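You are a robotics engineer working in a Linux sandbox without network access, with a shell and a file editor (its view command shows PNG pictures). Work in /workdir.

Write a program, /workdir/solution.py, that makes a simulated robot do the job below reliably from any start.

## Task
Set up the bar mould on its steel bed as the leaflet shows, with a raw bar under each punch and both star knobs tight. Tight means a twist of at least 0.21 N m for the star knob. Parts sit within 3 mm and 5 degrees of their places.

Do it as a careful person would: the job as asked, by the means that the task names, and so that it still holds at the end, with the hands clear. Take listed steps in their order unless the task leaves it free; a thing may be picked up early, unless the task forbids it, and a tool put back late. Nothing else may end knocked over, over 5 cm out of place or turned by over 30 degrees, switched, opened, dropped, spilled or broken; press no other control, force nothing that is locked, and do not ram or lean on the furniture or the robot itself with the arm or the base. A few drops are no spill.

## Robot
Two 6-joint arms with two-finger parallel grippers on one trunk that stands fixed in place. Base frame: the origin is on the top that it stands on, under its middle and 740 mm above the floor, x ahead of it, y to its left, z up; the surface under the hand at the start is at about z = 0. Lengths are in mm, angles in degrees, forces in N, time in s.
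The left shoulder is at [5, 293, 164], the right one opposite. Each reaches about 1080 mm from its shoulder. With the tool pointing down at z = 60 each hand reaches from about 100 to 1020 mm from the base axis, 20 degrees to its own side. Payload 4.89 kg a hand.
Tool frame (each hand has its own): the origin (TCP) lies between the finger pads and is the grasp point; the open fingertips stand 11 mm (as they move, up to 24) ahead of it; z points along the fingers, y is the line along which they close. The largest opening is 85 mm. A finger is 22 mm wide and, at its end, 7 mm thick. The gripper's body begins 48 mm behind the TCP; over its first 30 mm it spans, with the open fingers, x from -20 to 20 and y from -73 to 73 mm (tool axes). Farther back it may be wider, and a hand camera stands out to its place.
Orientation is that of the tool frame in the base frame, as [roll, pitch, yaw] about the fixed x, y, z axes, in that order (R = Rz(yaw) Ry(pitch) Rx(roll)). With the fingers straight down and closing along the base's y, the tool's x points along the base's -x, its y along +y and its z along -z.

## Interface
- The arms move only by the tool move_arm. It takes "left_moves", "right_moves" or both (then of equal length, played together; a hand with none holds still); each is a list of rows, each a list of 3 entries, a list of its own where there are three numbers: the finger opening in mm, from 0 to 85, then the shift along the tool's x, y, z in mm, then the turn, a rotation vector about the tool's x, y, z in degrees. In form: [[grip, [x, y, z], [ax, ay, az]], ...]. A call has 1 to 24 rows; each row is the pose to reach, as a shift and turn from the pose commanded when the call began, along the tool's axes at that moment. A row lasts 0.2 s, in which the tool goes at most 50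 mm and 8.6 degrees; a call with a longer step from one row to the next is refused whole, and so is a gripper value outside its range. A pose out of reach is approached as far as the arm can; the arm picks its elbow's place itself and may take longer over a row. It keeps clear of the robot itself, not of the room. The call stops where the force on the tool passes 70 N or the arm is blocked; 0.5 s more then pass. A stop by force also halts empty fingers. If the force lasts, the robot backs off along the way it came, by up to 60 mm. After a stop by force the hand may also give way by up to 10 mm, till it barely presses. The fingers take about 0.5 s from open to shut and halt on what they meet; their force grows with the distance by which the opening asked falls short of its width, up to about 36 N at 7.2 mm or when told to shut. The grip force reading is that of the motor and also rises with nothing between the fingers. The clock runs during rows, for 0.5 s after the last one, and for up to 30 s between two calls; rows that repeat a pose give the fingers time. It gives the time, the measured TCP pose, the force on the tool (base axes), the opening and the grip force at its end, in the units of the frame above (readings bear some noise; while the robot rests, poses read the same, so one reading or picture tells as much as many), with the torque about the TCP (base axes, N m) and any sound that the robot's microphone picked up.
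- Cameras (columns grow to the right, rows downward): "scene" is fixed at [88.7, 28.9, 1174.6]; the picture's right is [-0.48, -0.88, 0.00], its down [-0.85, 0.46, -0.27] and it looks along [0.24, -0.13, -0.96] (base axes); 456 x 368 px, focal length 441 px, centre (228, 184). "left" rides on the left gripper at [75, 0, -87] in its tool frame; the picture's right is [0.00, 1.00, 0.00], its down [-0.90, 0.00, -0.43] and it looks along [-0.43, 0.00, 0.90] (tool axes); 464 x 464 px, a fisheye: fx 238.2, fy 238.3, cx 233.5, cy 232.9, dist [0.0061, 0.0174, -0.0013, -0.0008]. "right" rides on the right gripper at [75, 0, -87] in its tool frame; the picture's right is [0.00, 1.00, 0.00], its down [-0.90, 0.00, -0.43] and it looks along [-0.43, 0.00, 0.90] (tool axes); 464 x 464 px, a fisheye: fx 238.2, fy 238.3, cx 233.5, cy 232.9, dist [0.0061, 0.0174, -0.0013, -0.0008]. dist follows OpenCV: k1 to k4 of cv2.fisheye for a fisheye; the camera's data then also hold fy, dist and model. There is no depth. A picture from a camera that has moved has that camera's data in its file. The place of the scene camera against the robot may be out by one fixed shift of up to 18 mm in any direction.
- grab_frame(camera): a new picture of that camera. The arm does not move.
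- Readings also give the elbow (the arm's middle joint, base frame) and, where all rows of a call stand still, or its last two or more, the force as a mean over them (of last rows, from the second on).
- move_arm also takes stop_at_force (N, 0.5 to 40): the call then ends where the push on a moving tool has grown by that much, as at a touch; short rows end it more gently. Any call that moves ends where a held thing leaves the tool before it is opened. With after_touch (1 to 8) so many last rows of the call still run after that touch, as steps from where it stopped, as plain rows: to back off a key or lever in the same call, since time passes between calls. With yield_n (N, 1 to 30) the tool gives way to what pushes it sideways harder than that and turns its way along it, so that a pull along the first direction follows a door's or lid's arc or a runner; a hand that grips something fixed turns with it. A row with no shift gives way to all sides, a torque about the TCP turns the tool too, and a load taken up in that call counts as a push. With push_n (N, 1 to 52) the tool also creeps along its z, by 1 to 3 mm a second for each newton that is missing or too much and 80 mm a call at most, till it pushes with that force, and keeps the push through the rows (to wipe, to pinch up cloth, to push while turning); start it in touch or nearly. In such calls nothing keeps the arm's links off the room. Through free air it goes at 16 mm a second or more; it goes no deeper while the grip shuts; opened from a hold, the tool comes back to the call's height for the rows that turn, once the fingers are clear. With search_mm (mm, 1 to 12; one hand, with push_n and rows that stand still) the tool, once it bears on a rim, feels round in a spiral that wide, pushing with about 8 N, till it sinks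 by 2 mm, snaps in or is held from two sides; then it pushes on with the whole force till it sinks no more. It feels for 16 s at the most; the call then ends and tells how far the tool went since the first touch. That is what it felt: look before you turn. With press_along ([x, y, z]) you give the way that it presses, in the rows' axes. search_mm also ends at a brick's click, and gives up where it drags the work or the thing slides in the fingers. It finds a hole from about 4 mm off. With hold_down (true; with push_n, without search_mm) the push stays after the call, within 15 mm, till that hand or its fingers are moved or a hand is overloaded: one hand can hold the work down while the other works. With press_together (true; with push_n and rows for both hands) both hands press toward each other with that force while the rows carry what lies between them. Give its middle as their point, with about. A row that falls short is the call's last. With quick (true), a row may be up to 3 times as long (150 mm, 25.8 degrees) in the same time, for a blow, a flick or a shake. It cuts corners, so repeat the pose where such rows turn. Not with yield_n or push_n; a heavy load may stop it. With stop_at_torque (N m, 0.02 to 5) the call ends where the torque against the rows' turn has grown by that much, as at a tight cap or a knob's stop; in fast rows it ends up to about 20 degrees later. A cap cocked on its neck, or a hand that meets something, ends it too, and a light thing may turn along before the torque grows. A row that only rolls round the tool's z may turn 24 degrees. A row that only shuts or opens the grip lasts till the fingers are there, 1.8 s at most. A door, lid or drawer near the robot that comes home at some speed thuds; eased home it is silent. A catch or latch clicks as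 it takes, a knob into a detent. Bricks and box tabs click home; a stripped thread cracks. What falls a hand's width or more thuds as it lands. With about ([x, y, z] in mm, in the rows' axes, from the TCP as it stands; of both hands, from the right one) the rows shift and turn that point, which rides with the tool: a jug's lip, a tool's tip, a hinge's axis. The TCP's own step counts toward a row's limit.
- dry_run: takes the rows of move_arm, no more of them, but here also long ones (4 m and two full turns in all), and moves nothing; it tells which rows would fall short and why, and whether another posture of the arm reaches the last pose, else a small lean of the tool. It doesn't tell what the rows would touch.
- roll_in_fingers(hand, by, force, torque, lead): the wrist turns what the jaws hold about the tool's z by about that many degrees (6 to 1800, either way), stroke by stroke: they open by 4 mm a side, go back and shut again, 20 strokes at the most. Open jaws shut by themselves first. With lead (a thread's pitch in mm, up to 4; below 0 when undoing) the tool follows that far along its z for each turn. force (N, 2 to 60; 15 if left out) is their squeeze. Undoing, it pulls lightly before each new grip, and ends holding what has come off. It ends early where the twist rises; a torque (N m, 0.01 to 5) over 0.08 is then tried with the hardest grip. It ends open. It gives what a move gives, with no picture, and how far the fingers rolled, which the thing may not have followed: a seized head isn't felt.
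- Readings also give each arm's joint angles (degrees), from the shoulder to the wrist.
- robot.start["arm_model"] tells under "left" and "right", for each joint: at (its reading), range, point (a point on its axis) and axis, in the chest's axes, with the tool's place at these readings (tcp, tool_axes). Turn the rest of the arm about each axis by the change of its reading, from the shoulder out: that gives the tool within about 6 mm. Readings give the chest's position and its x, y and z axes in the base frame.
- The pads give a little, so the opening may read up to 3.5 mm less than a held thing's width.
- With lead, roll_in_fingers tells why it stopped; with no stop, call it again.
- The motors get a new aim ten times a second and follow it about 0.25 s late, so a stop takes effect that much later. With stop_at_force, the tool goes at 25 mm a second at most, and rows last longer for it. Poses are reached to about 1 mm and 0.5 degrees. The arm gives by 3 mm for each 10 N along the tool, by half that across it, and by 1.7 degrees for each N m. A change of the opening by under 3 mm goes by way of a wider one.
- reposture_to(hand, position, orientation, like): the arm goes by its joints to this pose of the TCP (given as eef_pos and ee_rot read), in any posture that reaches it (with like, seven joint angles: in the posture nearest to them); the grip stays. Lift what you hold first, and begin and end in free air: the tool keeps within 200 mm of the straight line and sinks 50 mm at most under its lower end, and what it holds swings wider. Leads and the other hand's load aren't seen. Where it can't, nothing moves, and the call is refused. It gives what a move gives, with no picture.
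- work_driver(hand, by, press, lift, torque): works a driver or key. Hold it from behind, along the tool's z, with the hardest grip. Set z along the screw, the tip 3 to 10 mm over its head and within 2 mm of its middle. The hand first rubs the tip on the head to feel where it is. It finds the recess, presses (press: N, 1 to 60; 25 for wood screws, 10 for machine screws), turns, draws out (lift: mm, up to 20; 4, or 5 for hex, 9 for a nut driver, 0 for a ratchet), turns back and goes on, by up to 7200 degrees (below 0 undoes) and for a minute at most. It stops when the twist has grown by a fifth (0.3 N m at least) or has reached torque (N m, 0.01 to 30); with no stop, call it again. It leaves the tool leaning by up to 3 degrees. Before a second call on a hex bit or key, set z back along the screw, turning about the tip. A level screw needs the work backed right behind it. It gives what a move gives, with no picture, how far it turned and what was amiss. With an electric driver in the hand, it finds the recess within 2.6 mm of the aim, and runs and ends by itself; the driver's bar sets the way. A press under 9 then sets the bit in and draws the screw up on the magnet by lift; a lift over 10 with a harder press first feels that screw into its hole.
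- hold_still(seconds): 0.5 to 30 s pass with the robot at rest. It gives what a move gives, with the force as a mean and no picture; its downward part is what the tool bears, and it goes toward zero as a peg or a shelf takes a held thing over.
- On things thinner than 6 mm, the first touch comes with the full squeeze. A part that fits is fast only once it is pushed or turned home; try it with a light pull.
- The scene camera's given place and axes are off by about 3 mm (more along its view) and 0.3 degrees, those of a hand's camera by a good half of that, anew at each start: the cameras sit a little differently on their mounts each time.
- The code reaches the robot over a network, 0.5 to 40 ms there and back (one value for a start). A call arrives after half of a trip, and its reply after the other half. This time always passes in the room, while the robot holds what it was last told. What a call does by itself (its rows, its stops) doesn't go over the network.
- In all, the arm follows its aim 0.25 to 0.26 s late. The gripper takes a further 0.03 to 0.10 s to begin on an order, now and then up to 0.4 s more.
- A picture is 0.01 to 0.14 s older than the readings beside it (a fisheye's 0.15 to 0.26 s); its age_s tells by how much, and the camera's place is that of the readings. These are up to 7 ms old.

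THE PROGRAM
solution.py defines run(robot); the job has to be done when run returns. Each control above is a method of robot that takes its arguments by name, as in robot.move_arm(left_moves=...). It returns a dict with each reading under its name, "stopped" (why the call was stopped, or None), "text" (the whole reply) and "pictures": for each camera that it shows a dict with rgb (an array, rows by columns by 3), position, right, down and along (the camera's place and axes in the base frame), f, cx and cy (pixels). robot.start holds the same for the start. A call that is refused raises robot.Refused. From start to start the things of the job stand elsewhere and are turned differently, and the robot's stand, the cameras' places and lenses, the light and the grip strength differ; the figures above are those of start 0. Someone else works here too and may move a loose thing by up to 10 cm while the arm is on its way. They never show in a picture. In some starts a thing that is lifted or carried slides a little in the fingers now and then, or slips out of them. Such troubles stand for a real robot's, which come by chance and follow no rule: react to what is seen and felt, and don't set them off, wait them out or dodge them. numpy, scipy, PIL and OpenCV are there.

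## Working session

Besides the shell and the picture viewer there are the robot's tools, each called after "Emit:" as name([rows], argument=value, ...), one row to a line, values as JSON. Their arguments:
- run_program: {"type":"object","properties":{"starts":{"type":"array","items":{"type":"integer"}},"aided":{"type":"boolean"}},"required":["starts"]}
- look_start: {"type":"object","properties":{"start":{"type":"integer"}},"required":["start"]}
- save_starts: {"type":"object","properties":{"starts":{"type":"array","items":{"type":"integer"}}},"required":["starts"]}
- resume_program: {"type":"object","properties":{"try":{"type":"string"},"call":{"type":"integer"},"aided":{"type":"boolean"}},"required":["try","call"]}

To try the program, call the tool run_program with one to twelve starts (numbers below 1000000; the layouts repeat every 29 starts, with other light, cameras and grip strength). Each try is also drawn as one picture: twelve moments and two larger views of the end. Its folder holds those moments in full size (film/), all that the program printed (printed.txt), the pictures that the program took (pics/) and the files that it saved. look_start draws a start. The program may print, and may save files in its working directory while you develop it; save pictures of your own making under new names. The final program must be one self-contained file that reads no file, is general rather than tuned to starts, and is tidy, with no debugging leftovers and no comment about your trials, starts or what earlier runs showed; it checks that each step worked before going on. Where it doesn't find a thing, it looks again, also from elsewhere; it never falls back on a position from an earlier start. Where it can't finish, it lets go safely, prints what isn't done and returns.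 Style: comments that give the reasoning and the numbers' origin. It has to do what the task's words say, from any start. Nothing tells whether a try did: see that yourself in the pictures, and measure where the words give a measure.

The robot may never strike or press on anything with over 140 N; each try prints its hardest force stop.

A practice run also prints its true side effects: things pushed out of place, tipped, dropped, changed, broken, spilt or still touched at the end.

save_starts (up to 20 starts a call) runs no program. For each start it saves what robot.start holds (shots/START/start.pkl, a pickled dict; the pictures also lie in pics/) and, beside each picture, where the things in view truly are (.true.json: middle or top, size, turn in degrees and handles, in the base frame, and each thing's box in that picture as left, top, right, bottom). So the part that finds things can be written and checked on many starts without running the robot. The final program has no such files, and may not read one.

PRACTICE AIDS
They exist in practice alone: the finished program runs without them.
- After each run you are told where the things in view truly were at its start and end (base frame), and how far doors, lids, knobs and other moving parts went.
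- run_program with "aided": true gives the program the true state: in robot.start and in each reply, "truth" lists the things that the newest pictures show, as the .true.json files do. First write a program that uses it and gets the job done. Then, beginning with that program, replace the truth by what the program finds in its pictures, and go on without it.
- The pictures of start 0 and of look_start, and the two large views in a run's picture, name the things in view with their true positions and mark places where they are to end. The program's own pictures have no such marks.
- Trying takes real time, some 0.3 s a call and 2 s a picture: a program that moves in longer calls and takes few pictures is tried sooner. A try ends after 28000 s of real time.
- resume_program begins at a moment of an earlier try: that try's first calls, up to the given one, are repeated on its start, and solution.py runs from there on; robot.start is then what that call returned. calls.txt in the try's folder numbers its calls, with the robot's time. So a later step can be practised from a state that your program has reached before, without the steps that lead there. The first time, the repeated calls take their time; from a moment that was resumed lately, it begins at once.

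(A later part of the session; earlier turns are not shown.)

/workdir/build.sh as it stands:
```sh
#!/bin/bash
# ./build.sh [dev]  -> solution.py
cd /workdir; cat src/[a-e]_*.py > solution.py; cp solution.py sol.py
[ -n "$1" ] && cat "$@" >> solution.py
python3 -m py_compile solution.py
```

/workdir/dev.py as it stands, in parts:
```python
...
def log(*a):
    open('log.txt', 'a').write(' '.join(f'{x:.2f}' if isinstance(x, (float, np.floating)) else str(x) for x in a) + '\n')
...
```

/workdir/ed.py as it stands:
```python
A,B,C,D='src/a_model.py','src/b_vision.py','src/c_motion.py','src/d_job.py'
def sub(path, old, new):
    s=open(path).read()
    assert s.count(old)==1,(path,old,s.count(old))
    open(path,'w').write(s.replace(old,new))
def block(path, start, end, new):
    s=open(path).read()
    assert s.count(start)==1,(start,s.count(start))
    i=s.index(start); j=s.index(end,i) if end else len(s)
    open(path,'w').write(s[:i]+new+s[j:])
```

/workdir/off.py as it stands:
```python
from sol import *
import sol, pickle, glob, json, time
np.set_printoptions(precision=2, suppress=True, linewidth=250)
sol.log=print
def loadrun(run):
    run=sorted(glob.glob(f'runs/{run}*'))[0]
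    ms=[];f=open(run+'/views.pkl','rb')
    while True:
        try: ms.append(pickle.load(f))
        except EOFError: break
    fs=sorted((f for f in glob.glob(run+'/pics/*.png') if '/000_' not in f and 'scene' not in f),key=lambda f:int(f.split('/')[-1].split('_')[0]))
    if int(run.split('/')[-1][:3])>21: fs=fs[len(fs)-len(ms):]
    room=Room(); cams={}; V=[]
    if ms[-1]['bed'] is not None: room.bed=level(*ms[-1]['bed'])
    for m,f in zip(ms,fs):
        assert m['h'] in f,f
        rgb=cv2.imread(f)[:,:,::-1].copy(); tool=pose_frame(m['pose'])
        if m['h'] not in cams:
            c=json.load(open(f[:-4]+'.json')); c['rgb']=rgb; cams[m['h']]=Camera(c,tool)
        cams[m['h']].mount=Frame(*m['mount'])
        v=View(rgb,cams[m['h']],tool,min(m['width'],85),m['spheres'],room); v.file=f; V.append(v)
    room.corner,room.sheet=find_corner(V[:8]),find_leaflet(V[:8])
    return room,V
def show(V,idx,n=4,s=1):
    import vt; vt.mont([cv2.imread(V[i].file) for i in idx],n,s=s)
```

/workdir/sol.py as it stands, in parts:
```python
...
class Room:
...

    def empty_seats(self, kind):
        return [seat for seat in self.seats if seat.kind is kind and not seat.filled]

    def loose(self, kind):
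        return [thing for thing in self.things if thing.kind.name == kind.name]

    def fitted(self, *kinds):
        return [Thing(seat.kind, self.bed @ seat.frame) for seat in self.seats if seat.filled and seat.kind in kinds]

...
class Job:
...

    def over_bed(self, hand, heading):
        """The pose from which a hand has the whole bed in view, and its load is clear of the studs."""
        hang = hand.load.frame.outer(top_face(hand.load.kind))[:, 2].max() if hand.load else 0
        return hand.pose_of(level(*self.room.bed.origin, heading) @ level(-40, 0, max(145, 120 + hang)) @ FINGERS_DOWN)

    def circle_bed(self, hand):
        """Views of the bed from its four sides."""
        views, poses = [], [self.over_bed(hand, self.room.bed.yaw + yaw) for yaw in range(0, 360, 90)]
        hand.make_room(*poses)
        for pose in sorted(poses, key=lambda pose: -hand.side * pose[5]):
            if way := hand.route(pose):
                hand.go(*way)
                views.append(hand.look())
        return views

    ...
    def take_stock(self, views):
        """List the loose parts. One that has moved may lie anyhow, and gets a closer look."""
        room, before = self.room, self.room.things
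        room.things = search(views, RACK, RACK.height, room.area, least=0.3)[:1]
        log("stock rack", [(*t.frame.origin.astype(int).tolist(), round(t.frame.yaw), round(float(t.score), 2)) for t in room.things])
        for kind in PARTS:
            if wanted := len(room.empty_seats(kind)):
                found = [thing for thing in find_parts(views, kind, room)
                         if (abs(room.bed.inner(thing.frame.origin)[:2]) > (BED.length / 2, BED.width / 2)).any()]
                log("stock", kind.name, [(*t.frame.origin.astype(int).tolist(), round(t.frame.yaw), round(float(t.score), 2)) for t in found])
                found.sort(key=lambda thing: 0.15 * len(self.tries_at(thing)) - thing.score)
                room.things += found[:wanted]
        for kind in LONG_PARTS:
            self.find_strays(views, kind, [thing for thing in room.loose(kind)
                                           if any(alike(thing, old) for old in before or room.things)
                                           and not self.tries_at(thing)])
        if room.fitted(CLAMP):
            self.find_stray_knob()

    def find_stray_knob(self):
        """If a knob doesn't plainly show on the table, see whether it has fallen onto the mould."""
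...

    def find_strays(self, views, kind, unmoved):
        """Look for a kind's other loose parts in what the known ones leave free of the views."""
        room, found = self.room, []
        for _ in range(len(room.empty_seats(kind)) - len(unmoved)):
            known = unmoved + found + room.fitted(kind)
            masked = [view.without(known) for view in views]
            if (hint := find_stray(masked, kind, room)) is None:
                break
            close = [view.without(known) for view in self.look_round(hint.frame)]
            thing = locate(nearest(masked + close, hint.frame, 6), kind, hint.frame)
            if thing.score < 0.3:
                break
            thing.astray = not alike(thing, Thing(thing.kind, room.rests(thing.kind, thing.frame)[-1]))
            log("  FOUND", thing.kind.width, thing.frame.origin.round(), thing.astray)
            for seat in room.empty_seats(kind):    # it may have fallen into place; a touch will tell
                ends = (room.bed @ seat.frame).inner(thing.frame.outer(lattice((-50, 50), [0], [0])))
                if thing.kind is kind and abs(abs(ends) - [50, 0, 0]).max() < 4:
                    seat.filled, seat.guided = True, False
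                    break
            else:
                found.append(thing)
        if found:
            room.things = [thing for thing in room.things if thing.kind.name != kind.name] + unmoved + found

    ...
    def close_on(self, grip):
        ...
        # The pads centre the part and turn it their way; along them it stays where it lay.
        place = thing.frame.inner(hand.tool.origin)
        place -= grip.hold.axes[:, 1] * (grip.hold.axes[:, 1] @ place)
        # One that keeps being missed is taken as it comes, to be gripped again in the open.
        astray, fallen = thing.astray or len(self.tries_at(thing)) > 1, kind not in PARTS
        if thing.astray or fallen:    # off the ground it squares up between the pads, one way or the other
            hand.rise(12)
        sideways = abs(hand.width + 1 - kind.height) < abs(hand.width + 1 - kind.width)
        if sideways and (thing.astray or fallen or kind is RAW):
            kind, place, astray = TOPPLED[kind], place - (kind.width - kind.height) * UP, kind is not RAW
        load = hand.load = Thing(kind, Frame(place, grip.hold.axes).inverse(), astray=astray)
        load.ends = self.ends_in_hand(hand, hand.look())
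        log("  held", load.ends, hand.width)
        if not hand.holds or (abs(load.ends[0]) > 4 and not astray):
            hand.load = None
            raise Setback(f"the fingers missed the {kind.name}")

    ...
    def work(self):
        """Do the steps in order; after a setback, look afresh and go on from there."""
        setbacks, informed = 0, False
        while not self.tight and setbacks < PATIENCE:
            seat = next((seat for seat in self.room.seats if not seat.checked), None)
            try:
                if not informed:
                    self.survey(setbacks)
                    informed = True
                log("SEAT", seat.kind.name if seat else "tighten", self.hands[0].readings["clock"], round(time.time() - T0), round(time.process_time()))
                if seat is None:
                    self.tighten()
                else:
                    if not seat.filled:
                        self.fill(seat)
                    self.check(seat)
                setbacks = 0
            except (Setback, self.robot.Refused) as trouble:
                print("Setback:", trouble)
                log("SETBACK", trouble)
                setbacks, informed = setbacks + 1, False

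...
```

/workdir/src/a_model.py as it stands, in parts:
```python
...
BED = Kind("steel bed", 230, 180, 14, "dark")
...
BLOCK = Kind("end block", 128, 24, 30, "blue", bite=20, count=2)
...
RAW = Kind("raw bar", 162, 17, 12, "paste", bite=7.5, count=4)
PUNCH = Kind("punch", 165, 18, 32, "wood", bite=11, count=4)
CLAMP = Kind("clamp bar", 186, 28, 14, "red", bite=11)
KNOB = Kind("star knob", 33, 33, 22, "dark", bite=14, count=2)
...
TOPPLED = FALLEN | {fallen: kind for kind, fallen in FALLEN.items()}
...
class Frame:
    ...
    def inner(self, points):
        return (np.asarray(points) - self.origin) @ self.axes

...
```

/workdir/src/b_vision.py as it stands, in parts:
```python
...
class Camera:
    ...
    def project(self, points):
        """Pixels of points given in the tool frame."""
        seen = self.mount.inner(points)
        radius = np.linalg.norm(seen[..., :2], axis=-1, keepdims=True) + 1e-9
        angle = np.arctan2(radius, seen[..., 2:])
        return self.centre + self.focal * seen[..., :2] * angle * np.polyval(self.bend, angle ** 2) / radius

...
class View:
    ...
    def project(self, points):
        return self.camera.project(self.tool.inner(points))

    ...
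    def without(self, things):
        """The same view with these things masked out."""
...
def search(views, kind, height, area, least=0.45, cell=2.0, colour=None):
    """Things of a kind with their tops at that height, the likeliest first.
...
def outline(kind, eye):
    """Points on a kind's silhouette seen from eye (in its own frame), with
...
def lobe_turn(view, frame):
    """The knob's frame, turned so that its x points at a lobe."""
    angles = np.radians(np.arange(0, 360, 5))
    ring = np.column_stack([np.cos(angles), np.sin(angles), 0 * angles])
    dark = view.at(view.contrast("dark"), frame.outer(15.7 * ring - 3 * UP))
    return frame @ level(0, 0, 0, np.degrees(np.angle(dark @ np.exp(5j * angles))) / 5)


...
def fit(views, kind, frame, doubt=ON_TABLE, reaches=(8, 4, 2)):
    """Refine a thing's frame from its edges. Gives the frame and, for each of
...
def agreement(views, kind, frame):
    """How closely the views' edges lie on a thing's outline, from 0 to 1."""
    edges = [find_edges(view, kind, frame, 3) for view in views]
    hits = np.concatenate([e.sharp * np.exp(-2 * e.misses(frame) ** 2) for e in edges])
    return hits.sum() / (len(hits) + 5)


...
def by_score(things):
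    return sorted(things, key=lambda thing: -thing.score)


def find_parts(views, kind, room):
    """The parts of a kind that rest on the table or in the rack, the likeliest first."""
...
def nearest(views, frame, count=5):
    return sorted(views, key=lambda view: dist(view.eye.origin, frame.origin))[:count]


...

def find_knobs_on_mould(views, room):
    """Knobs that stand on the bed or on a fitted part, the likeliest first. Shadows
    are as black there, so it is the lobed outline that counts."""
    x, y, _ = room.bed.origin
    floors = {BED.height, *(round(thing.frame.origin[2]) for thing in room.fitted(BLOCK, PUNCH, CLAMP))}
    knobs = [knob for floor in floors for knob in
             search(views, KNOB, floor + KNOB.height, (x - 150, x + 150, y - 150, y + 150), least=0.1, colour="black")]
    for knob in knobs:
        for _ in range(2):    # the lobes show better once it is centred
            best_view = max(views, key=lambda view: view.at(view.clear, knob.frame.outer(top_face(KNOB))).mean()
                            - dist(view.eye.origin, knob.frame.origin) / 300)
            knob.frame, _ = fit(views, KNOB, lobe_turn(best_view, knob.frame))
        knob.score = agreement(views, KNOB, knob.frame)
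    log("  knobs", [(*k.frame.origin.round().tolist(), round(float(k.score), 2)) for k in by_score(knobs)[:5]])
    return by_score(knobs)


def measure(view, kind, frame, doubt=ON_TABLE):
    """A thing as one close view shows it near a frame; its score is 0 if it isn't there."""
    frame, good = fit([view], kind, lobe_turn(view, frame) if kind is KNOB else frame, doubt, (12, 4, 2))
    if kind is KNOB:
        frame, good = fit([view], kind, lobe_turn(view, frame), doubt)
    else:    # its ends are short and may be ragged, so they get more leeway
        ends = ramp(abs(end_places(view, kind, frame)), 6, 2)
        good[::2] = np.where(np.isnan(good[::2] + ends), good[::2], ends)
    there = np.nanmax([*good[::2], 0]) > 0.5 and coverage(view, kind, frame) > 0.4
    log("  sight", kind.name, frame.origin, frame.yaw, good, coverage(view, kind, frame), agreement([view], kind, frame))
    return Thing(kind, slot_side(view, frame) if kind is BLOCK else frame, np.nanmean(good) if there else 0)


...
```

Emit:
run_program(starts=[1,2,6,9])

```text
start 1: the program crashed; ended at 1089 s after 793 calls; force stops 0; side effects: none; picture: runs/042_start1/film.png
truly, at the start (base frame, mm): steel mould bed middle [448.0, -49.0, 41.0], turned -87.0 degrees; slotted end block middle [299.0, -77.0, 15.0], turned -15.0 degrees; slotted end block middle [227.0, 257.0, 15.0], turned -100.0 degrees; brass divider middle [355.0, 217.0, 23.0], turned -86.0 degrees; brass divider middle [393.0, 220.0, 23.0], turned -86.0 degrees; brass divider middle [431.0, 223.0, 23.0], turned -86.0 degrees; thick side wall middle [469.0, 225.0, 23.0], turned -86.0 degrees; thick side wall middle [506.0, 228.0, 23.0], turned -86.0 degrees; raw paste bar middle [201.0, -297.0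, 6.0], turned 93.0 degrees; wooden punch middle [389.0, -272.0, 16.0], turned 108.0 degrees; raw paste bar middle [252.0, -314.0, 6.0], turned -98.0 degrees; wooden punch middle [482.0, -302.0, 16.0], turned -80.0 degrees; raw paste bar middle [321.0, -316.0, 6.0], turned -90.0 degrees; wooden punch middle [643.0, -377.0, 16.0], turned -85.0 degrees; wooden punch middle [538.0, -301.0, 16.0], turned -86.0 degrees; star knob middle [203.0, 151.0, 11.0], turned -83.0 degrees
truly, at the end (base frame, mm): steel mould bed middle [448.0, -49.0, 41.0], turned -87.0 degrees; slotted end block middle [452.0, -144.0, 29.0], turned -87.0 degrees; slotted end block middle [444.0, 46.0, 29.0], turned 92.0 degrees; brass divider middle [470.0, -49.0, 29.0], turned -88.0 degrees; brass divider middle [448.0, -48.0, 29.0], turned -88.0 degrees; thick side wall middle [495.0, -46.0, 29.0], turned -88.0 degrees; thick side wall middle [400.0, -51.0, 29.0], turned -88.0 degrees; wooden punch middle [413.0, -50.0, 42.0], turned 92.0 degrees; wooden punch middle [436.0, -50.0, 42.0], turned -88.0 degrees; wooden punch middle [459.0, -49.0, 42.0], turned -87.0 degrees; wooden punch middle [482.0, -48.0, 42.0], turned -88.0 degrees; red clamp bar middle [448.0, -49.0, 65.0], turned 93.0 degrees; star knob middle [203.0, 151.0, 11.0], turned -83.0 degrees; star knob middle [533.0, -81.0, 25.0], turned -124.0 degrees; leaflet middle [664.0, -55.0, 133.0], turned -90.0 degrees; plate holder middle [431.0, 223.0, 10.0], turned -86.0 degrees
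Setback: the clamp bar needs another grip
Setback: forced drop
Setback: no star knob was found within reach
Setback: no star knob was found within reach
Traceback (most recent call last):
  File "solution.py", line 1846, in run
    job.work()
    ~~~~~~~~^^
  File "solution.py", line 1819, in work
    self.fill(seat)
    ~~~~~~~~~^^^^^^
  File "solution.py", line 1760, in fill
    hand = self.take(seat)
  File "solution.py", line 1483, in take
    self.close_on(grip)
    ~~~~~~~~~~~~~^^^^^^
  File "solution.py", line 1515, in close_on
    kind, place, astray = TOPPLED[kind], place - (kind.width - kind.height) * UP, kind is not RAW
                          ~~~~~~~^^^^^^
KeyError: Kind(name='star knob', length=33, width=33, height=22, colour='dark', bite=14, count=2)

start 2: the program ran to its end; ended at 1740 s after 1210 calls; force stops 0; side effects: none; picture: runs/042_start2/film.png
truly, at the start (base frame, mm): steel mould bed middle [391.0, 28.0, 41.0], turned -90.0 degrees; slotted end block middle [42.0, 277.0, 15.0], turned 1.0 degrees; slotted end block middle [172.0, 244.0, 15.0], turned -171.0 degrees; brass divider middle [287.0, 318.0, 23.0], turned -100.0 degrees; brass divider middle [325.0, 311.0, 23.0], turned -100.0 degrees; brass divider middle [362.0, 304.0, 23.0], turned -100.0 degrees; thick side wall middle [400.0, 298.0, 23.0], turned -100.0 degrees; thick side wall middle [522.0, 350.0, 15.0], turned 89.0 degrees; wooden punch middle [351.0, -250.0, 16.0], turned -95.0 degrees; wooden punch middle [401.0, -268.0, 16.0], turned -88.0 degrees; raw paste bar middle [252.0, -287.0, 6.0], turned -87.0 degrees; wooden punch middle [452.0, -266.0, 16.0], turned -92.0 degrees; raw paste bar middle [307.0, -218.0, 6.0], turned -90.0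 degrees; wooden punch middle [600.0, -328.0, 16.0], turned -11.0 degrees; red clamp bar middle [149.0, 40.0, 7.0], turned -92.0 degrees; star knob middle [48.0, -270.0, 11.0], turned 81.0 degrees
truly, at the end (base frame, mm): steel mould bed middle [391.0, 28.0, 41.0], turned -90.0 degrees; slotted end block middle [390.0, -67.0, 29.0], turned -90.0 degrees; slotted end block middle [391.0, 123.0, 29.0], turned 90.0 degrees; brass divider middle [368.0, 28.0, 29.0], turned -90.0 degrees; brass divider middle [413.0, 28.0, 29.0], turned -90.0 degrees; brass divider middle [391.0, 27.0, 29.0], turned -90.0 degrees; thick side wall middle [343.0, 28.0, 29.0], turned -90.0 degrees; thick side wall middle [438.0, 28.0, 29.0], turned 90.0 degrees; wooden punch middle [425.0, 28.0, 42.0], turned -90.0 degrees; wooden punch middle [379.0, 28.0, 42.0], turned -90.0 degrees; wooden punch middle [402.0, 27.0, 42.0], turned -90.0 degrees; wooden punch middle [357.0, 29.0, 42.0], turned 90.0 degrees; red clamp bar middle [392.0, 28.0, 65.0], turned -90.0 degrees; star knob middle [316.0, 28.0, 83.0], turned -126.0 degrees; star knob middle [500.0, 72.0, 17.0], turned 26.0 degrees
Setback: the end block slipped out of the fingers
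Setback: forced drop
Setback: forced drop
Setback: no star knob was found within reach
Setback: the star knob slipped out of the fingers
Setback: the fingers missed the star knob
Setback: the star knob is not where it was seen
Setback: no star knob was found within reach
Setback: the star knob is not where it was seen
Not done: fitting star knob
Not done: tightening the star knobs.

start 6: the program ran to its end; ended at 2207 s after 1535 calls; force stops 0; side effects: none; picture: runs/042_start6/film.png
truly, at the start (base frame, mm): steel mould bed middle [446.0, 32.0, 41.0], turned -93.0 degrees; slotted end block middle [249.0, 241.0, 15.0], turned 31.0 degrees; slotted end block middle [116.0, 293.0, 15.0], turned 81.0 degrees; brass divider middle [348.0, 291.0, 23.0], turned -86.0 degrees; brass divider middle [386.0, 294.0, 23.0], turned -86.0 degrees; brass divider middle [424.0, 296.0, 23.0], turned -86.0 degrees; thick side wall middle [462.0, 299.0, 23.0], turned -86.0 degrees; thick side wall middle [500.0, 301.0, 23.0], turned -86.0 degrees; raw paste bar middle [153.0, -295.0, 6.0], turned 68.0 degrees; wooden punch middle [396.0, -250.0, 16.0], turned -82.0 degrees; raw paste bar middle [232.0, -164.0, 6.0], turned -86.0 degrees; wooden punch middle [443.0, -205.0, 16.0], turned -90.0 degrees; raw paste bar middle [293.0, -239.0, 6.0], turned -93.0 degrees; wooden punch middle [487.0, -227.0, 16.0], turned -97.0 degrees; raw paste bar middle [338.0, -215.0, 6.0], turned -94.0 degrees; wooden punch middle [601.0, -310.0, 16.0], turned 81.0 degrees
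truly, at the end (base frame, mm): steel mould bed middle [446.0, 32.0, 41.0], turned -93.0 degrees; slotted end block middle [451.0, 127.0, 29.0], turned 87.0 degrees; slotted end block middle [440.0, -63.0, 29.0], turned -93.0 degrees; brass divider middle [445.0, 32.0, 29.0], turned -93.0 degrees; brass divider middle [468.0, 31.0, 29.0], turned -93.0 degrees; brass divider middle [423.0, 34.0, 29.0], turned -93.0 degrees; thick side wall middle [493.0, 29.0, 29.0], turned -93.0 degrees; thick side wall middle [398.0, 35.0, 29.0], turned -93.0 degrees; wooden punch middle [411.0, 34.0, 42.0], turned -94.0 degrees; wooden punch middle [457.0, 31.0, 42.0], turned -93.0 degrees; wooden punch middle [434.0, 33.0, 42.0], turned -93.0 degrees; wooden punch middle [479.0, 29.0, 42.0], turned 87.0 degrees; red clamp bar middle [445.0, 32.0, 65.0], turned -93.0 degrees; star knob middle [371.0, 36.0, 83.0], turned -129.0 degrees; star knob middle [174.0, -1.0, 11.0], turned 114.0 degrees
Setback: forced drop
Setback: the fingers missed the star knob
Setback: the fingers missed the star knob
Setback: the fingers missed the star knob
Setback: forced drop
Setback: no star knob was found within reach
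Setback: the fingers missed the star knob
Setback: the fingers missed the star knob
Setback: the fingers missed the star knob
Setback: no star knob was found within reach
Setback: the fingers missed the star knob
Not done: fitting star knob
Not done: tightening the star knobs.

start 9: the program ran to its end; ended at 1868 s after 1303 calls; force stops 0; side effects: none; picture: runs/042_start9/film.png
truly, at the start (base frame, mm): steel mould bed middle [429.0, -76.0, 41.0], turned -78.0 degrees; slotted end block middle [136.0, 83.0, 15.0], turned -23.0 degrees; slotted end block middle [234.0, 187.0, 15.0], turned 92.0 degrees; brass divider middle [374.0, 280.0, 23.0], turned -108.0 degrees; brass divider middle [410.0, 268.0, 23.0], turned -108.0 degrees; brass divider middle [446.0, 257.0, 23.0], turned -108.0 degrees; thick side wall middle [482.0, 245.0, 23.0], turned -108.0 degrees; thick side wall middle [519.0, 233.0, 23.0], turned -108.0 degrees; raw paste bar middle [70.0, -158.0, 6.0], turned 114.0 degrees; wooden punch middle [389.0, -308.0, 16.0], turned -87.0 degrees; raw paste bar middle [237.0, -278.0, 6.0], turned -103.0 degrees; wooden punch middle [440.0, -309.0, 16.0], turned -95.0 degrees; raw paste bar middle [304.0, -340.0, 6.0], turned -90.0 degrees; wooden punch middle [498.0, -307.0, 16.0], turned -89.0 degrees; raw paste bar middle [346.0, -305.0, 6.0], turned -90.0 degrees; wooden punch middle [539.0, -340.0, 16.0], turned -88.0 degrees
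truly, at the end (base frame, mm): steel mould bed middle [429.0, -76.0, 41.0], turned -78.0 degrees; slotted end block middle [409.0, 17.0, 29.0], turned 102.0 degrees; slotted end block middle [449.0, -170.0, 29.0], turned -78.0 degrees; brass divider middle [451.0, -72.0, 29.0], turned -78.0 degrees; brass divider middle [429.0, -76.0, 29.0], turned -78.0 degrees; brass divider middle [407.0, -81.0, 29.0], turned -78.0 degrees; thick side wall middle [475.0, -66.0, 29.0], turned -78.0 degrees; thick side wall middle [383.0, -86.0, 29.0], turned -78.0 degrees; wooden punch middle [440.0, -73.0, 42.0], turned -78.0 degrees; wooden punch middle [418.0, -78.0, 42.0], turned -78.0 degrees; wooden punch middle [462.0, -69.0, 42.0], turned -78.0 degrees; wooden punch middle [396.0, -84.0, 42.0], turned -78.0 degrees; red clamp bar middle [429.0, -76.0, 65.0], turned 102.0 degrees; star knob middle [355.0, -92.0, 83.0], turned -44.0 degrees; star knob middle [490.0, 101.0, 16.0], turned 24.0 degrees
Setback: the fingers met something beside the punch
Setback: forced drop
Setback: forced drop
Setback: forced drop
Setback: the fingers missed the star knob
Setback: the star knob did not go in
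Setback: the star knob did not go in
Setback: the star knob did not go in
Setback: the fingers missed the star knob
Not done: fitting star knob
Not done: tightening the star knobs.
```

```bash
cd /workdir && cp final_039.py solution.py; for s in 1 2 6 9; do echo == $s; sed -n '/DROP/,$p' runs/042_start$s/log.txt | grep -E "DROP|knobs|  grip|closed|SETBACK|shows" | sed -E 's/<([0-9]+)>(<[0-9]+>)*<([0-9]+)>/<\1-\3>/g; s/\.0,/,/g; s/ +/ /g' | cut -c1-100; done
```

```text
== 1
 DROP [-78.19 -63.66 0. ] [ 514.82 -124.68 158.96]
<109>SETBACK forced drop
<118-121> knobs [(529, -80, 36, 0.39), (365, -53, 66, 0.23), (507, -77, 80, 0.23), (514, -75, 66, 0.
SETBACK no star knob was found within reach
<139-142> knobs [(529, -80, 36, 0.38), (514, -78, 66, 0.27), (468, 84, 94, 0.23), (429, 84, 94, 0.22
SETBACK no star knob was found within reach
<160-163> knobs [(551, -154, 80, 0.35), (529, -81, 36, 0.33), (550, -147, 94, 0.28), (365, -54, 66, 
<164> grip right [ 0. 0. 13.64] [ 550.99 -154.08 93.64 180. -0. 334.69] 51 1080.30
 closed 0.30 24.9 [-0.09 -0.12 0.36 -0.1 0.1 0.01]
== 2
 DROP [ 51.77 -62.82 0. ] [454.07 79.47 158.94]
<111>SETBACK forced drop
<120-123> knobs [(308, 29, 66, 0.23), (484, 73, 36, 0.23), (475, 28, 66, 0.23), (362, 126, 36, 0.2),
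 grip right [-3.62 11.15 11.8 ] [ 46.82 -259.52 33.8 180. 30. 98.98] 45 897.20
 closed 32.60 32.6 [ 0.08 0.32 0.8 -0.1 0.3 -0.18]
 DROP [-9.62 29.15 0. ] [361.85 18.31 159.38]
<127>SETBACK forced drop
<147-150> knobs [(360, 28, 94, 0.65), (499, -95, 80, 0.28), (308, 29, 66, 0.24), (484, 73, 36, 0.23)
<151> grip left [ 0. 0. 13.64] [360.07 28.09 107.64 180. -0. 279.12] 51 1036.50
 closed 32.80 32.8 [ 0.13 -0.09 0.46 0. 0.1 -0.22]
 grip right [ 0. 0. 13.64] [246.23 21.91 35.64 180. 0. 364.52] 45 1075.70
 closed 32.70 32.8 [ 0.37 -0.21 0.86 0.3 -0. -0.02]
 shows 0.94
SETBACK no star knob was found within reach
 grip left [ 0. 0. 17.84] [490.36 76.95 39.84 180. 0. 212.99] 45 1208.60
 closed 31.30 32.8 [ 0.44 -0.55 1.56 0.1 -0.1 -0.19]
SETBACK the star knob slipped out of the fingers
<187-190> knobs [(504, -96, 80, 0.27), (490, 69, 36, 0.23), (366, 110, 66, 0.21), (361, 126, 36, 0.2
 grip left [ 0. 0. 17.84] [496.12 72.4 39.84 180. 0. 213.52] 36.00 1340.00
 closed 28.50 33.1 [ 0.98 -0.2 1.86 0.4 0.1 0.18]
SETBACK the fingers missed the star knob
<212-215> knobs [(501, -132, 66, 0.33), (492, 68, 36, 0.28), (499, -81, 80, 0.21), (477, 62, 66, 0.2
SETBACK the star knob is not where it was seen
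<236-239> knobs [(494, -89, 94, 0.26), (506, -98, 80, 0.25), (492, 67, 36, 0.23), (366, 110, 66, 0.2
SETBACK no star knob was found within reach
<259-262> knobs [(504, -96, 80, 0.38), (491, 68, 36, 0.26), (495, -126, 66, 0.24), (361, 126, 36, 0.
SETBACK the star knob is not where it was seen
== 6
 DROP [-76.22 75.23 0. ] [366.04 -39.95 159.03]
<100>SETBACK forced drop
<109-112> knobs [(369, 37, 80, 0.22), (362, 37, 66, 0.22), (372, -52, 36, 0.2), (519, 117, 36, 0.2),
 grip right [ 0. 0. 13.64] [174.07 -2.74 35.64 180. 0. 339.74] 45 834.30
 closed 18.70 31.5 [-0.27 0.44 2.16 -0.1 0.1 0.16]
SETBACK the fingers missed the star knob
<135-138> knobs [(542, -73, 94, 0.28), (391, 172, 80, 0.24), (363, 37, 66, 0.21), (369, 37, 80, 0.21
 grip left [ 0. 0. 13.64] [171.76 -4.69 35.64 180. 0. 266.78] 45 978.50
 closed 17.60 32.5 [-0.36 -0.71 2.06 -0. -0. 0.02]
SETBACK the fingers missed the star knob
<161-164> knobs [(369, 37, 80, 0.23), (362, 37, 66, 0.23), (519, 116, 36, 0.21), (527, 27, 66, 0.18)
 grip right [ 0. 0. 13.64] [174.71 -0.93 35.64 180. 0. 377.04] 45 1125.80
 closed 18.70 31.8 [-0.31 0.13 2.26 -0.2 -0.1 -0.04]
SETBACK the fingers missed the star knob
<187-190> knobs [(546, -73, 94, 0.25), (362, 38, 66, 0.23), (369, 37, 80, 0.21), (393, 94, 66, 0.21)
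 grip right [ 0. 0. 13.64] [ 96.23 177.45 35.64 180. -0. 369.26] 45 1274.00
 closed 32.90 31.9 [-0.33 -0.05 0.36 0.1 -0.3 0.04]
 DROP [40.91 7.55 0. ] [440.68 72.92 159.03]
<194>SETBACK forced drop
<215-218> knobs [(443, 74, 80, 0.45), (369, 36, 80, 0.24), (362, 36, 66, 0.23), (476, 128, 36, 0.21)
<219> grip left [ 0. 0. 13.64] [443.26 73.88 93.64 180. 0. 259.23] 51 1423.90
 closed 32.80 31.7 [ 0.04 -0.28 0.46 -0. -0.1 0.17]
 grip left [ 0. 0. 13.64] [450.88 200.46 35.64 180. 0. 289.36] 45 1454.00
 closed 32.60 32.3 [ 0.42 0.24 -0.44 -0.4 -0. -0.06]
 shows 0.92
SETBACK no star knob was found within reach
<234-237> knobs [(542, -69, 94, 0.26), (527, 28, 66, 0.25), (471, 169, 94, 0.22), (498, -31, 66, 0.2
 grip left [ 0. 0. 13.64] [172.6 -5.05 35.64 180. 0. 271.26] 45 1623.80
 closed 17.50 32.0 [ 0.9 -0.65 1.66 -0.1 0.1 0.04]
SETBACK the fingers missed the star knob
<260-263> knobs [(476, 129, 36, 0.23), (395, 96, 66, 0.22), (518, 117, 36, 0.21), (424, 132, 36, 0.2
 grip right [ 0. 0. 13.64] [176.8 -3.2 35.64 180. 0. 346.24] 45 1767.40
 closed 18.80 31.9 [ 0.6 0.5 1.76 0.2 -0. 0.26]
SETBACK the fingers missed the star knob
<286-289> knobs [(542, -69, 94, 0.27), (423, 132, 36, 0.19), (384, 131, 36, 0.18), (477, 128, 36, 0.
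 grip right [ 0. 0. 13.64] [176.94 0.3 35.64 180. 0. 381.59] 45 1916.40
 closed 19.00 31.2 [-0.44 0.4 2.16 0.2 -0.1 -0.09]
SETBACK the fingers missed the star knob
<312-315> knobs [(476, 128, 36, 0.23), (471, 170, 94, 0.21), (433, 115, 66, 0.2), (527, 28, 66, 0.2)
SETBACK no star knob was found within reach
<336-339> knobs [(394, 96, 66, 0.22), (384, 131, 36, 0.19), (499, -31, 66, 0.18), (527, 28, 66, 0.17
 grip left [ 0. 0. 13.64] [172.64 -3.35 35.64 180. 0. 237.42] 45 2185.50
 closed 18.40 30.5 [ 0.26 0.45 1.86 -0.1 0.1 -0.12]
SETBACK the fingers missed the star knob
== 9
 DROP [ 70.82 -74.33 0. ] [487.2 8.09 158.97]
<116>SETBACK forced drop
 grip right [ 0. 0. 13.64] [ 221.51 -152.63 35.64 180. 0. 331.48] 45 903.60
 closed 32.80 35.9 [ 0.09 0.23 0.06 -0.2 -0. -0.08]
 DROP [-26.47 76.04 0. ] [ 359.74 -117.73 159.11]
<128>SETBACK forced drop
 grip right [ 0. 0. 13.64] [ 317.75 -202.13 35.64 180. -0. 357.35] 45 1016.50
 closed 32.90 36.1 [ 0.05 0.43 0.46 -0.1 0. -0.05]
 shows 0.75
 grip left [ 0. 0. 13.64] [552.1 15.54 35.64 180. -0. 189.97] 45 1122.60
 closed 32.90 35.9 [ 0.5 -0.34 0.36 -0.1 -0.1 -0.27]
 DROP [75.34 -6.96 0. ] [420.1 -1.48 159.2 ]
<154>SETBACK forced drop
<163-166> knobs [(564, -45, 94, 0.27), (540, -156, 94, 0.23), (435, 25, 36, 0.22), (490, -126, 80, 0
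 grip left [ 0. 0. 13.64] [303.8 242.33 35.64 180. 0. 308.48] 45 1210.60
 closed 21.90 36.0 [-0.6 -0.33 -0.44 0.1 -0.2 0.22]
SETBACK the fingers missed the star knob
<186-189> knobs [(570, -34, 80, 0.27), (539, -154, 94, 0.26), (565, -45, 94, 0.23), (504, -60, 80, 0
 grip left [ 0. 0. 13.64] [304.21 242.65 35.64 180. 0. 213.7 ] 45 1341.80
 closed 33.60 35.4 [ 0.29 -0.45 0.16 0.1 -0. 0. ]
SETBACK the star knob did not go in
 grip left [ 0. 0. 13.64] [499.88 99.98 35.64 180. -0. 295.82] 45 1493.60
 closed 33.80 36.2 [-0.18 0.02 -0.04 0. 0. -0.22]
SETBACK the star knob did not go in
<232-235> knobs [(565, -45, 94, 0.24), (540, -153, 94, 0.23), (510, -58, 66, 0.22), (504, -60, 80, 0
 grip left [ 0. 0. 13.64] [501.27 98.71 35.64 180. 0. 255.27] 45 1675.40
 closed 34.80 35.4 [ 0.23 -0.51 1.66 0. -0. 0.03]
SETBACK the star knob did not go in
<257-260> knobs [(566, -46, 94, 0.28), (562, -186, 66, 0.28), (539, -153, 94, 0.27), (481, 53, 80, 0
 grip left [ 0. 0. 13.64] [493.24 101.83 35.64 180. 0. 204.87] 45 1850.60
 closed 21.90 36.1 [-0.54 0.07 -0.04 0.1 -0.1 0.13]
SETBACK the fingers missed the star knob
```

```bash
cd /workdir && cat > crop.py <<'E'
from off import *
import sys
ims=[]
for a in sys.argv[1:]:
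    run,rest=a.split(':'); room,V=loadrun(run)
    for it in rest.split('/'):
        n,x,y,z=map(int,it.split(',')); v=V[n]; c=v.project(np.array([x,y,z],float)).astype(int)
        im=np.pad(cv2.imread(v.file),((60,60),(60,60),(0,0)))[c[1]+10:c[1]+110,c[0]+10:c[0]+110]
        im=cv2.resize((255*(im/255.)**.6).astype(np.uint8),(300,300),interpolation=cv2.INTER_CUBIC); cv2.putText(im,f'{run[9:]}:{n}',(3,16),0,0.6,(0,255,255),2); ims.append(im)
while len(ims)%5: ims.append(0*ims[0])
cv2.imwrite('v/m.png',np.vstack([np.hstack(ims[i:i+5]) for i in range(0,len(ims),5)]))
E
for s in 2 6 9; do sed -n '/DROP/,$p' runs/042_start$s/log.txt | grep -E "sight" | sed -E 's/ +/ /g; s/sight star knob//; s/nan//g' | tr '\n' ';'; echo; done
```

```text
<124>  [ 48.65 -271.1 22. ] -9.02 [ 1.   ] 0.90 0.71;<153>  [246.23 21.91 22. ] 4.52 [ 1.   ] 0.92 0.80;<166>  [490.36 76.95 22. ] -3.01 [0.89   ] 0.97 0.52;<191>  [496.12 72.4 22. ] -38.48 [ 1.   ] 0.98 0.45;<216>  [ 504.2 -130.25 22. ] -37.18 [ 0.   ] 0.04 0.00;<263>  [496.63 -65.89 22. ] 72.27 [0.37   ] 0.12 0.25;
<113>  [174.07 -2.74 22. ] -20.26 [ 1.   ] 0.95 0.58;<139>  [171.76 -4.69 22. ] -21.22 [ 1.   ] 0.94 0.55;<165>  [174.71 -0.93 22. ] -18.96 [ 1.   ] 0.93 0.53;<191>  [ 96.23 177.45 22. ] -26.74 [ 1.   ] 0.98 0.81;<221>  [450.88 200.46 22. ] 1.36 [ 1.   ] 0.97 0.82;<238>  [172.6 -5.05 22. ] -16.74 [ 1.   ] 0.97 0.58;<264>  [176.8 -3.2 22. ] -13.76 [ 1.   ] 0.95 0.53;<290>  [176.94 0.3 22. ] -14.41 [0.96   ] 0.94 0.56;<340>  [172.64 -3.35 22. ] -14.58 [0.96   ] 0.92 0.53;
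<125>  [ 221.51 -152.63 22. ] -28.52 [ 1.   ] 0.93 0.80;<146>  [ 317.75 -202.13 22. ] 33.35 [ 1.   ] 0.92 0.81;<151>  [552.1 15.54 22. ] 9.97 [0.93   ] 0.97 0.73;<167>  [303.8 242.33 22. ] -15.52 [0.63   ] 0.76 0.41;<190>  [304.21 242.65 22. ] -74.30 [0.93   ] 0.94 0.42;<211>  [499.88 99.98 22. ] 7.82 [0.71   ] 0.93 0.37;<236>  [501.27 98.71 22. ] -32.73 [0.67   ] 0.93 0.23;<261>  [493.24 101.83 22. ] 24.87 [0.71   ] 0.83 0.15;
```

```bash
cd /workdir && OMP_NUM_THREADS=1 timeout 400 python3 crop.py 042_start1:118,533,-81,30/119,533,-81,30/120,533,-81,30 042_start2:153,246,22,15/120,486,73,20/166,490,77,15/191,496,72,15 042_start6:113,174,-3,12/139,172,-4,12/191,96,177,12 042_start9:167,304,242,15/190,304,242,15/211,500,100,15/236,501,99,15/261,493,101,15
```

```text
(no output)
```

View /workdir/v/m.png

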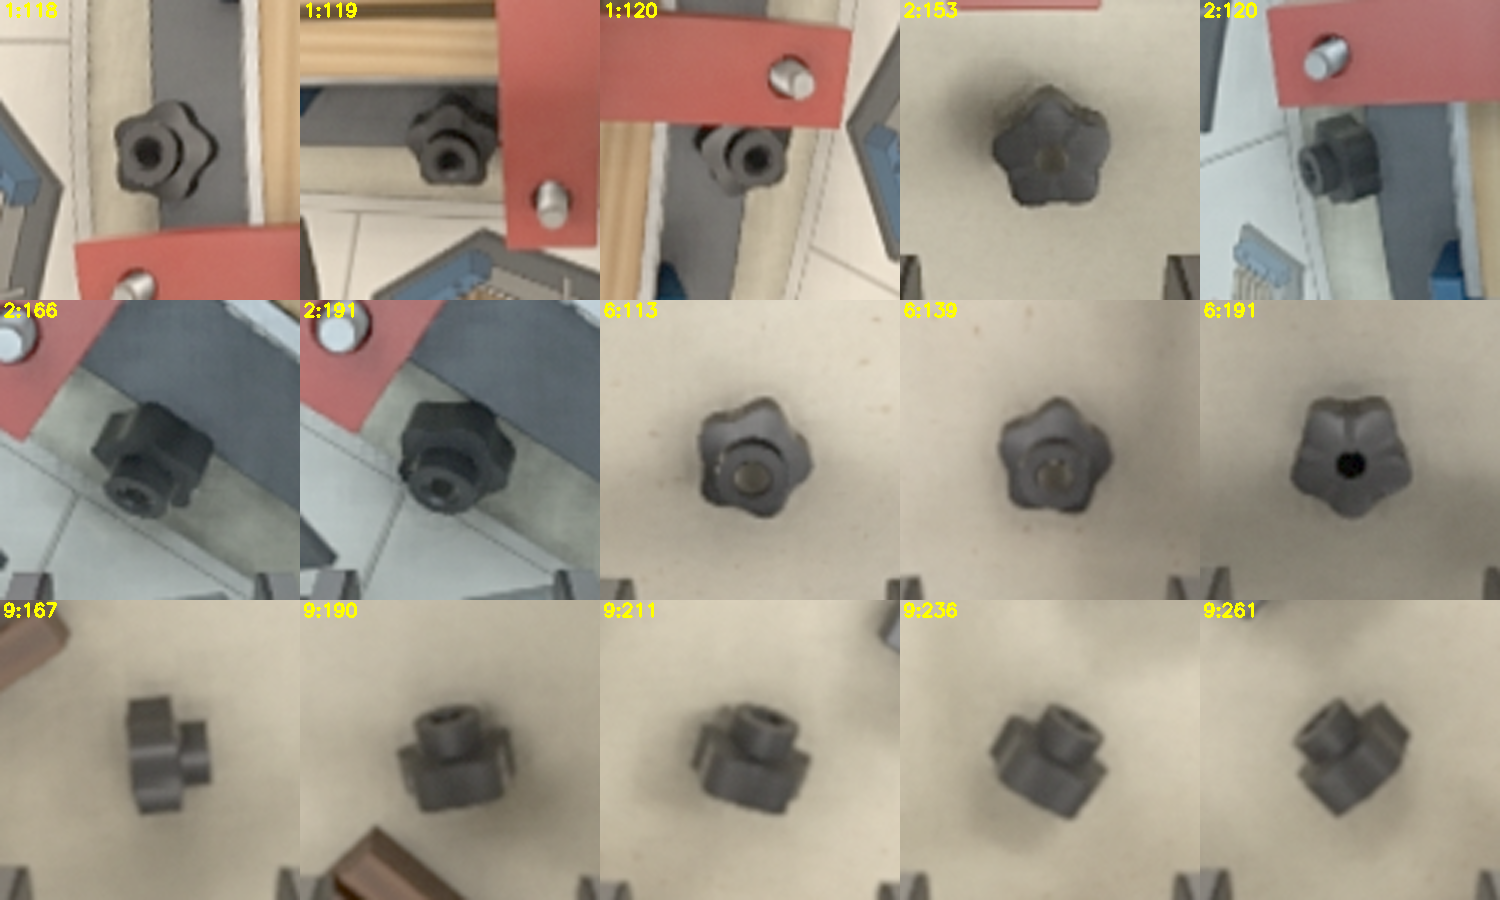

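```bash
cd /workdir && python3 - <<'E'
from ed import *
block(B,'def find_knobs_on_mould','def measure(view','''def find_knobs_on_mould(views, room):
    """Knobs that stand on the bed or on a fitted part, the likeliest first.

    Shadows are as black there, but fit less than a third of the lobed outline."""
    x, y, _ = room.bed.origin
    area = x - 150, x + 150, y - 150, y + 150
    floors = {BED.height, *(round(thing.frame.origin[2]) for thing in room.fitted(BLOCK, PUNCH, CLAMP))}
    knobs = [knob for floor in floors for knob in search(views, KNOB, floor + KNOB.height, area, 0.1, colour="black")
             if room.over_bed(knob)]
    for knob in knobs:
        for _ in range(2):    # the lobes show better once it is centred
            knob.frame, _ = fit(views, KNOB, lobe_turn(nearest(views, knob.frame)[0], knob.frame))
        knob.score, knob.astray = agreement(views, KNOB, knob.frame), True
    log("  knobs", [(*k.frame.origin.round().tolist(), round(float(k.score), 2)) for k in by_score(knobs)[:2]])
    return [knob for knob in by_score(knobs) if knob.score > 0.35]


''')
sub(C,'''    def empty_seats(self, kind):''','''    def over_bed(self, thing):
        return (abs(self.bed.inner(thing.frame.origin)[:2]) < (BED.length / 2, BED.width / 2)).all()

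    def empty_seats(self, kind):''')
sub(D,'''                found = [thing for thing in find_parts(views, kind, room)
                         if (abs(room.bed.inner(thing.frame.origin)[:2]) > (BED.length / 2, BED.width / 2)).any()]
''','''                found = [thing for thing in find_parts(views, kind, room) if not room.over_bed(thing)]
''')
block(D,'''        if room.fitted(CLAMP):
            self.find_stray_knob()''','    def find_strays(','''        plain = [knob for knob in room.loose(KNOB) if knob.score > 0.55]    # knobs score about 0.75, shadows 0.4
        if room.fitted(CLAMP) and len(plain) < len(room.empty_seats(KNOB)):    # one may have fallen onto the mould
            close = [view.without(room.fitted(KNOB)) for view in self.circle_bed(self.hands[0])]
            room.things += find_knobs_on_mould(close, room)[:1]

''')
sub(D,'''        if sideways and (thing.astray or fallen or kind is RAW):''','''        if sideways and kind in TOPPLED and (thing.astray or fallen or kind is RAW):''')
sub(D,'''            except (Setback, self.robot.Refused) as trouble:
                print("Setback:", trouble)
                log(''','''            except Exception as trouble:    # a refused call or a senseless picture needs a fresh look, too
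                print("Setback:", trouble)
                log(''')
s=open(D).read().replace('self.over_bed(','self.bed_view(').replace('def over_bed(self, hand','def bed_view(self, hand'); open(D,'w').write(s)
E
./build.sh dev.py; cat > t20.py <<'E'
from off import *
import re,gc
for s in (1,2,6,9):
    room=V=None; gc.collect(); room,V=loadrun(f'042_start{s}'); L=open(f'runs/042_start{s}/log.txt').read().split('\n'); n=0
    for l in L:
        n+='shows' in l
        if 'knobs [' in l:
            for i,seat in enumerate(room.seats): seat.filled=i<n
            idx=[int(x) for x in re.findall(r'<(\d+)>',l)]; print(s,idx[0],end='')
            find_knobs_on_mould([copy(V[i]).without(room.fitted(KNOB)) for i in idx],room)
E
OMP_NUM_THREADS=1 timeout 500 python3 t20.py
```

```text
1 118  knobs [(529.0, -80.0, 36.0, 0.39), (365.0, -53.0, 66.0, 0.23)]
1 139  knobs [(529.0, -80.0, 36.0, 0.38), (514.0, -78.0, 66.0, 0.27)]
1 160  knobs [(529.0, -81.0, 36.0, 0.33), (365.0, -54.0, 66.0, 0.26)]
2 120  knobs [(447.0, -32.0, 66.0, 0.22), (309.0, 28.0, 66.0, 0.21)]
2 147  knobs [(360.0, 28.0, 94.0, 0.65), (308.0, 29.0, 66.0, 0.24)]
2 187  knobs [(366.0, 110.0, 66.0, 0.21), (361.0, 126.0, 36.0, 0.2)]
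2 212  knobs [(477.0, 62.0, 66.0, 0.21), (364.0, 126.0, 36.0, 0.21)]
2 236  knobs [(366.0, 110.0, 66.0, 0.22), (469.0, 58.0, 80.0, 0.21)]
2 259  knobs [(361.0, 126.0, 36.0, 0.22), (441.0, -32.0, 80.0, 0.2)]
6 109  knobs [(369.0, 37.0, 80.0, 0.22), (362.0, 37.0, 66.0, 0.22)]
6 135  knobs [(363.0, 37.0, 66.0, 0.21), (369.0, 37.0, 80.0, 0.21)]
6 161  knobs [(369.0, 37.0, 80.0, 0.23), (363.0, 37.0, 66.0, 0.22)]
6 187  knobs [(362.0, 38.0, 66.0, 0.23), (369.0, 37.0, 80.0, 0.21)]
6 215  knobs [(443.0, 74.0, 80.0, 0.45), (369.0, 36.0, 80.0, 0.25)]
6 234  knobs [(527.0, 28.0, 66.0, 0.25), (498.0, -31.0, 66.0, 0.2)]
6 260  knobs [(476.0, 129.0, 36.0, 0.22), (518.0, 117.0, 36.0, 0.22)]
6 286  knobs [(423.0, 132.0, 36.0, 0.19), (381.0, 57.0, 36.0, 0.18)]
6 312  knobs [(476.0, 128.0, 36.0, 0.23), (519.0, 117.0, 36.0, 0.2)]
6 336  knobs [(394.0, 96.0, 66.0, 0.22), (384.0, 131.0, 36.0, 0.19)]
9 163  knobs [(435.0, 25.0, 36.0, 0.23), (490.0, -126.0, 80.0, 0.22)]
9 186  knobs [(504.0, -60.0, 80.0, 0.21), (511.0, -59.0, 66.0, 0.21)]
9 232  knobs [(510.0, -58.0, 66.0, 0.22), (504.0, -60.0, 80.0, 0.21)]
9 257  knobs [(503.0, -60.0, 80.0, 0.22), (511.0, -59.0, 66.0, 0.21)]
```

```bash
cd /workdir && cat mkdrop.py | head -12; python3 mkdrop.py 7 19:5@25,6@45 10:2@30,5@140,6@260 12:1,4,8 16:12,13,15 && ./build.sh dev.py drop.py && head -2 drop.py
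```

```text
"""python3 mkdrop.py start:seat,seat,..  -> drop.py (development hook: lets go of parts on the way)"""
import sys,pickle,random
plan={}
for a in sys.argv[2:]:
    s,seats=a.split(':'); st=pickle.load(open(f'shots/{s}/start.pkl','rb')); r=random.Random(a+sys.argv[1])
    plan[(round(st['left_eef_pos'][0]),round(st['left_eef_pos'][1]),round(st['right_eef_pos'][0]),round(st['right_eef_pos'][1]))]={
        int(k.split('@')[0]):(int(k.split('@')[1]) if '@' in k else round(r.uniform(25,75) if r.random()<.3 else r.uniform(90,330))) for k in seats.split(',')}
open('drop.py','w').write(f'''
PLAN={plan!r}
_fill=Job.fill
def _fl(self,seat):
    st=self.robot.start; key=min(PLAN,key=lambda k:dist(k,[*st['left_eef_pos'][:2],*st['right_eef_pos'][:2]])); plan=PLAN[key]
{(591, 179, 632, -306): {5: 25, 6: 45}, (559, 52, 568, -555): {2: 30, 5: 140, 6: 260}, (556, 72, 481, -384): {1: 283, 4: 52, 8: 231}, (523, 204, 633, -267): {12: 140, 13: 230, 15: 44}}

PLAN={(591, 179, 632, -306): {5: 25, 6: 45}, (559, 52, 568, -555): {2: 30, 5: 140, 6: 260}, (556, 72, 481, -384): {1: 283, 4: 52, 8: 231}, (523, 204, 633, -267): {12: 140, 13: 230, 15: 44}}
```

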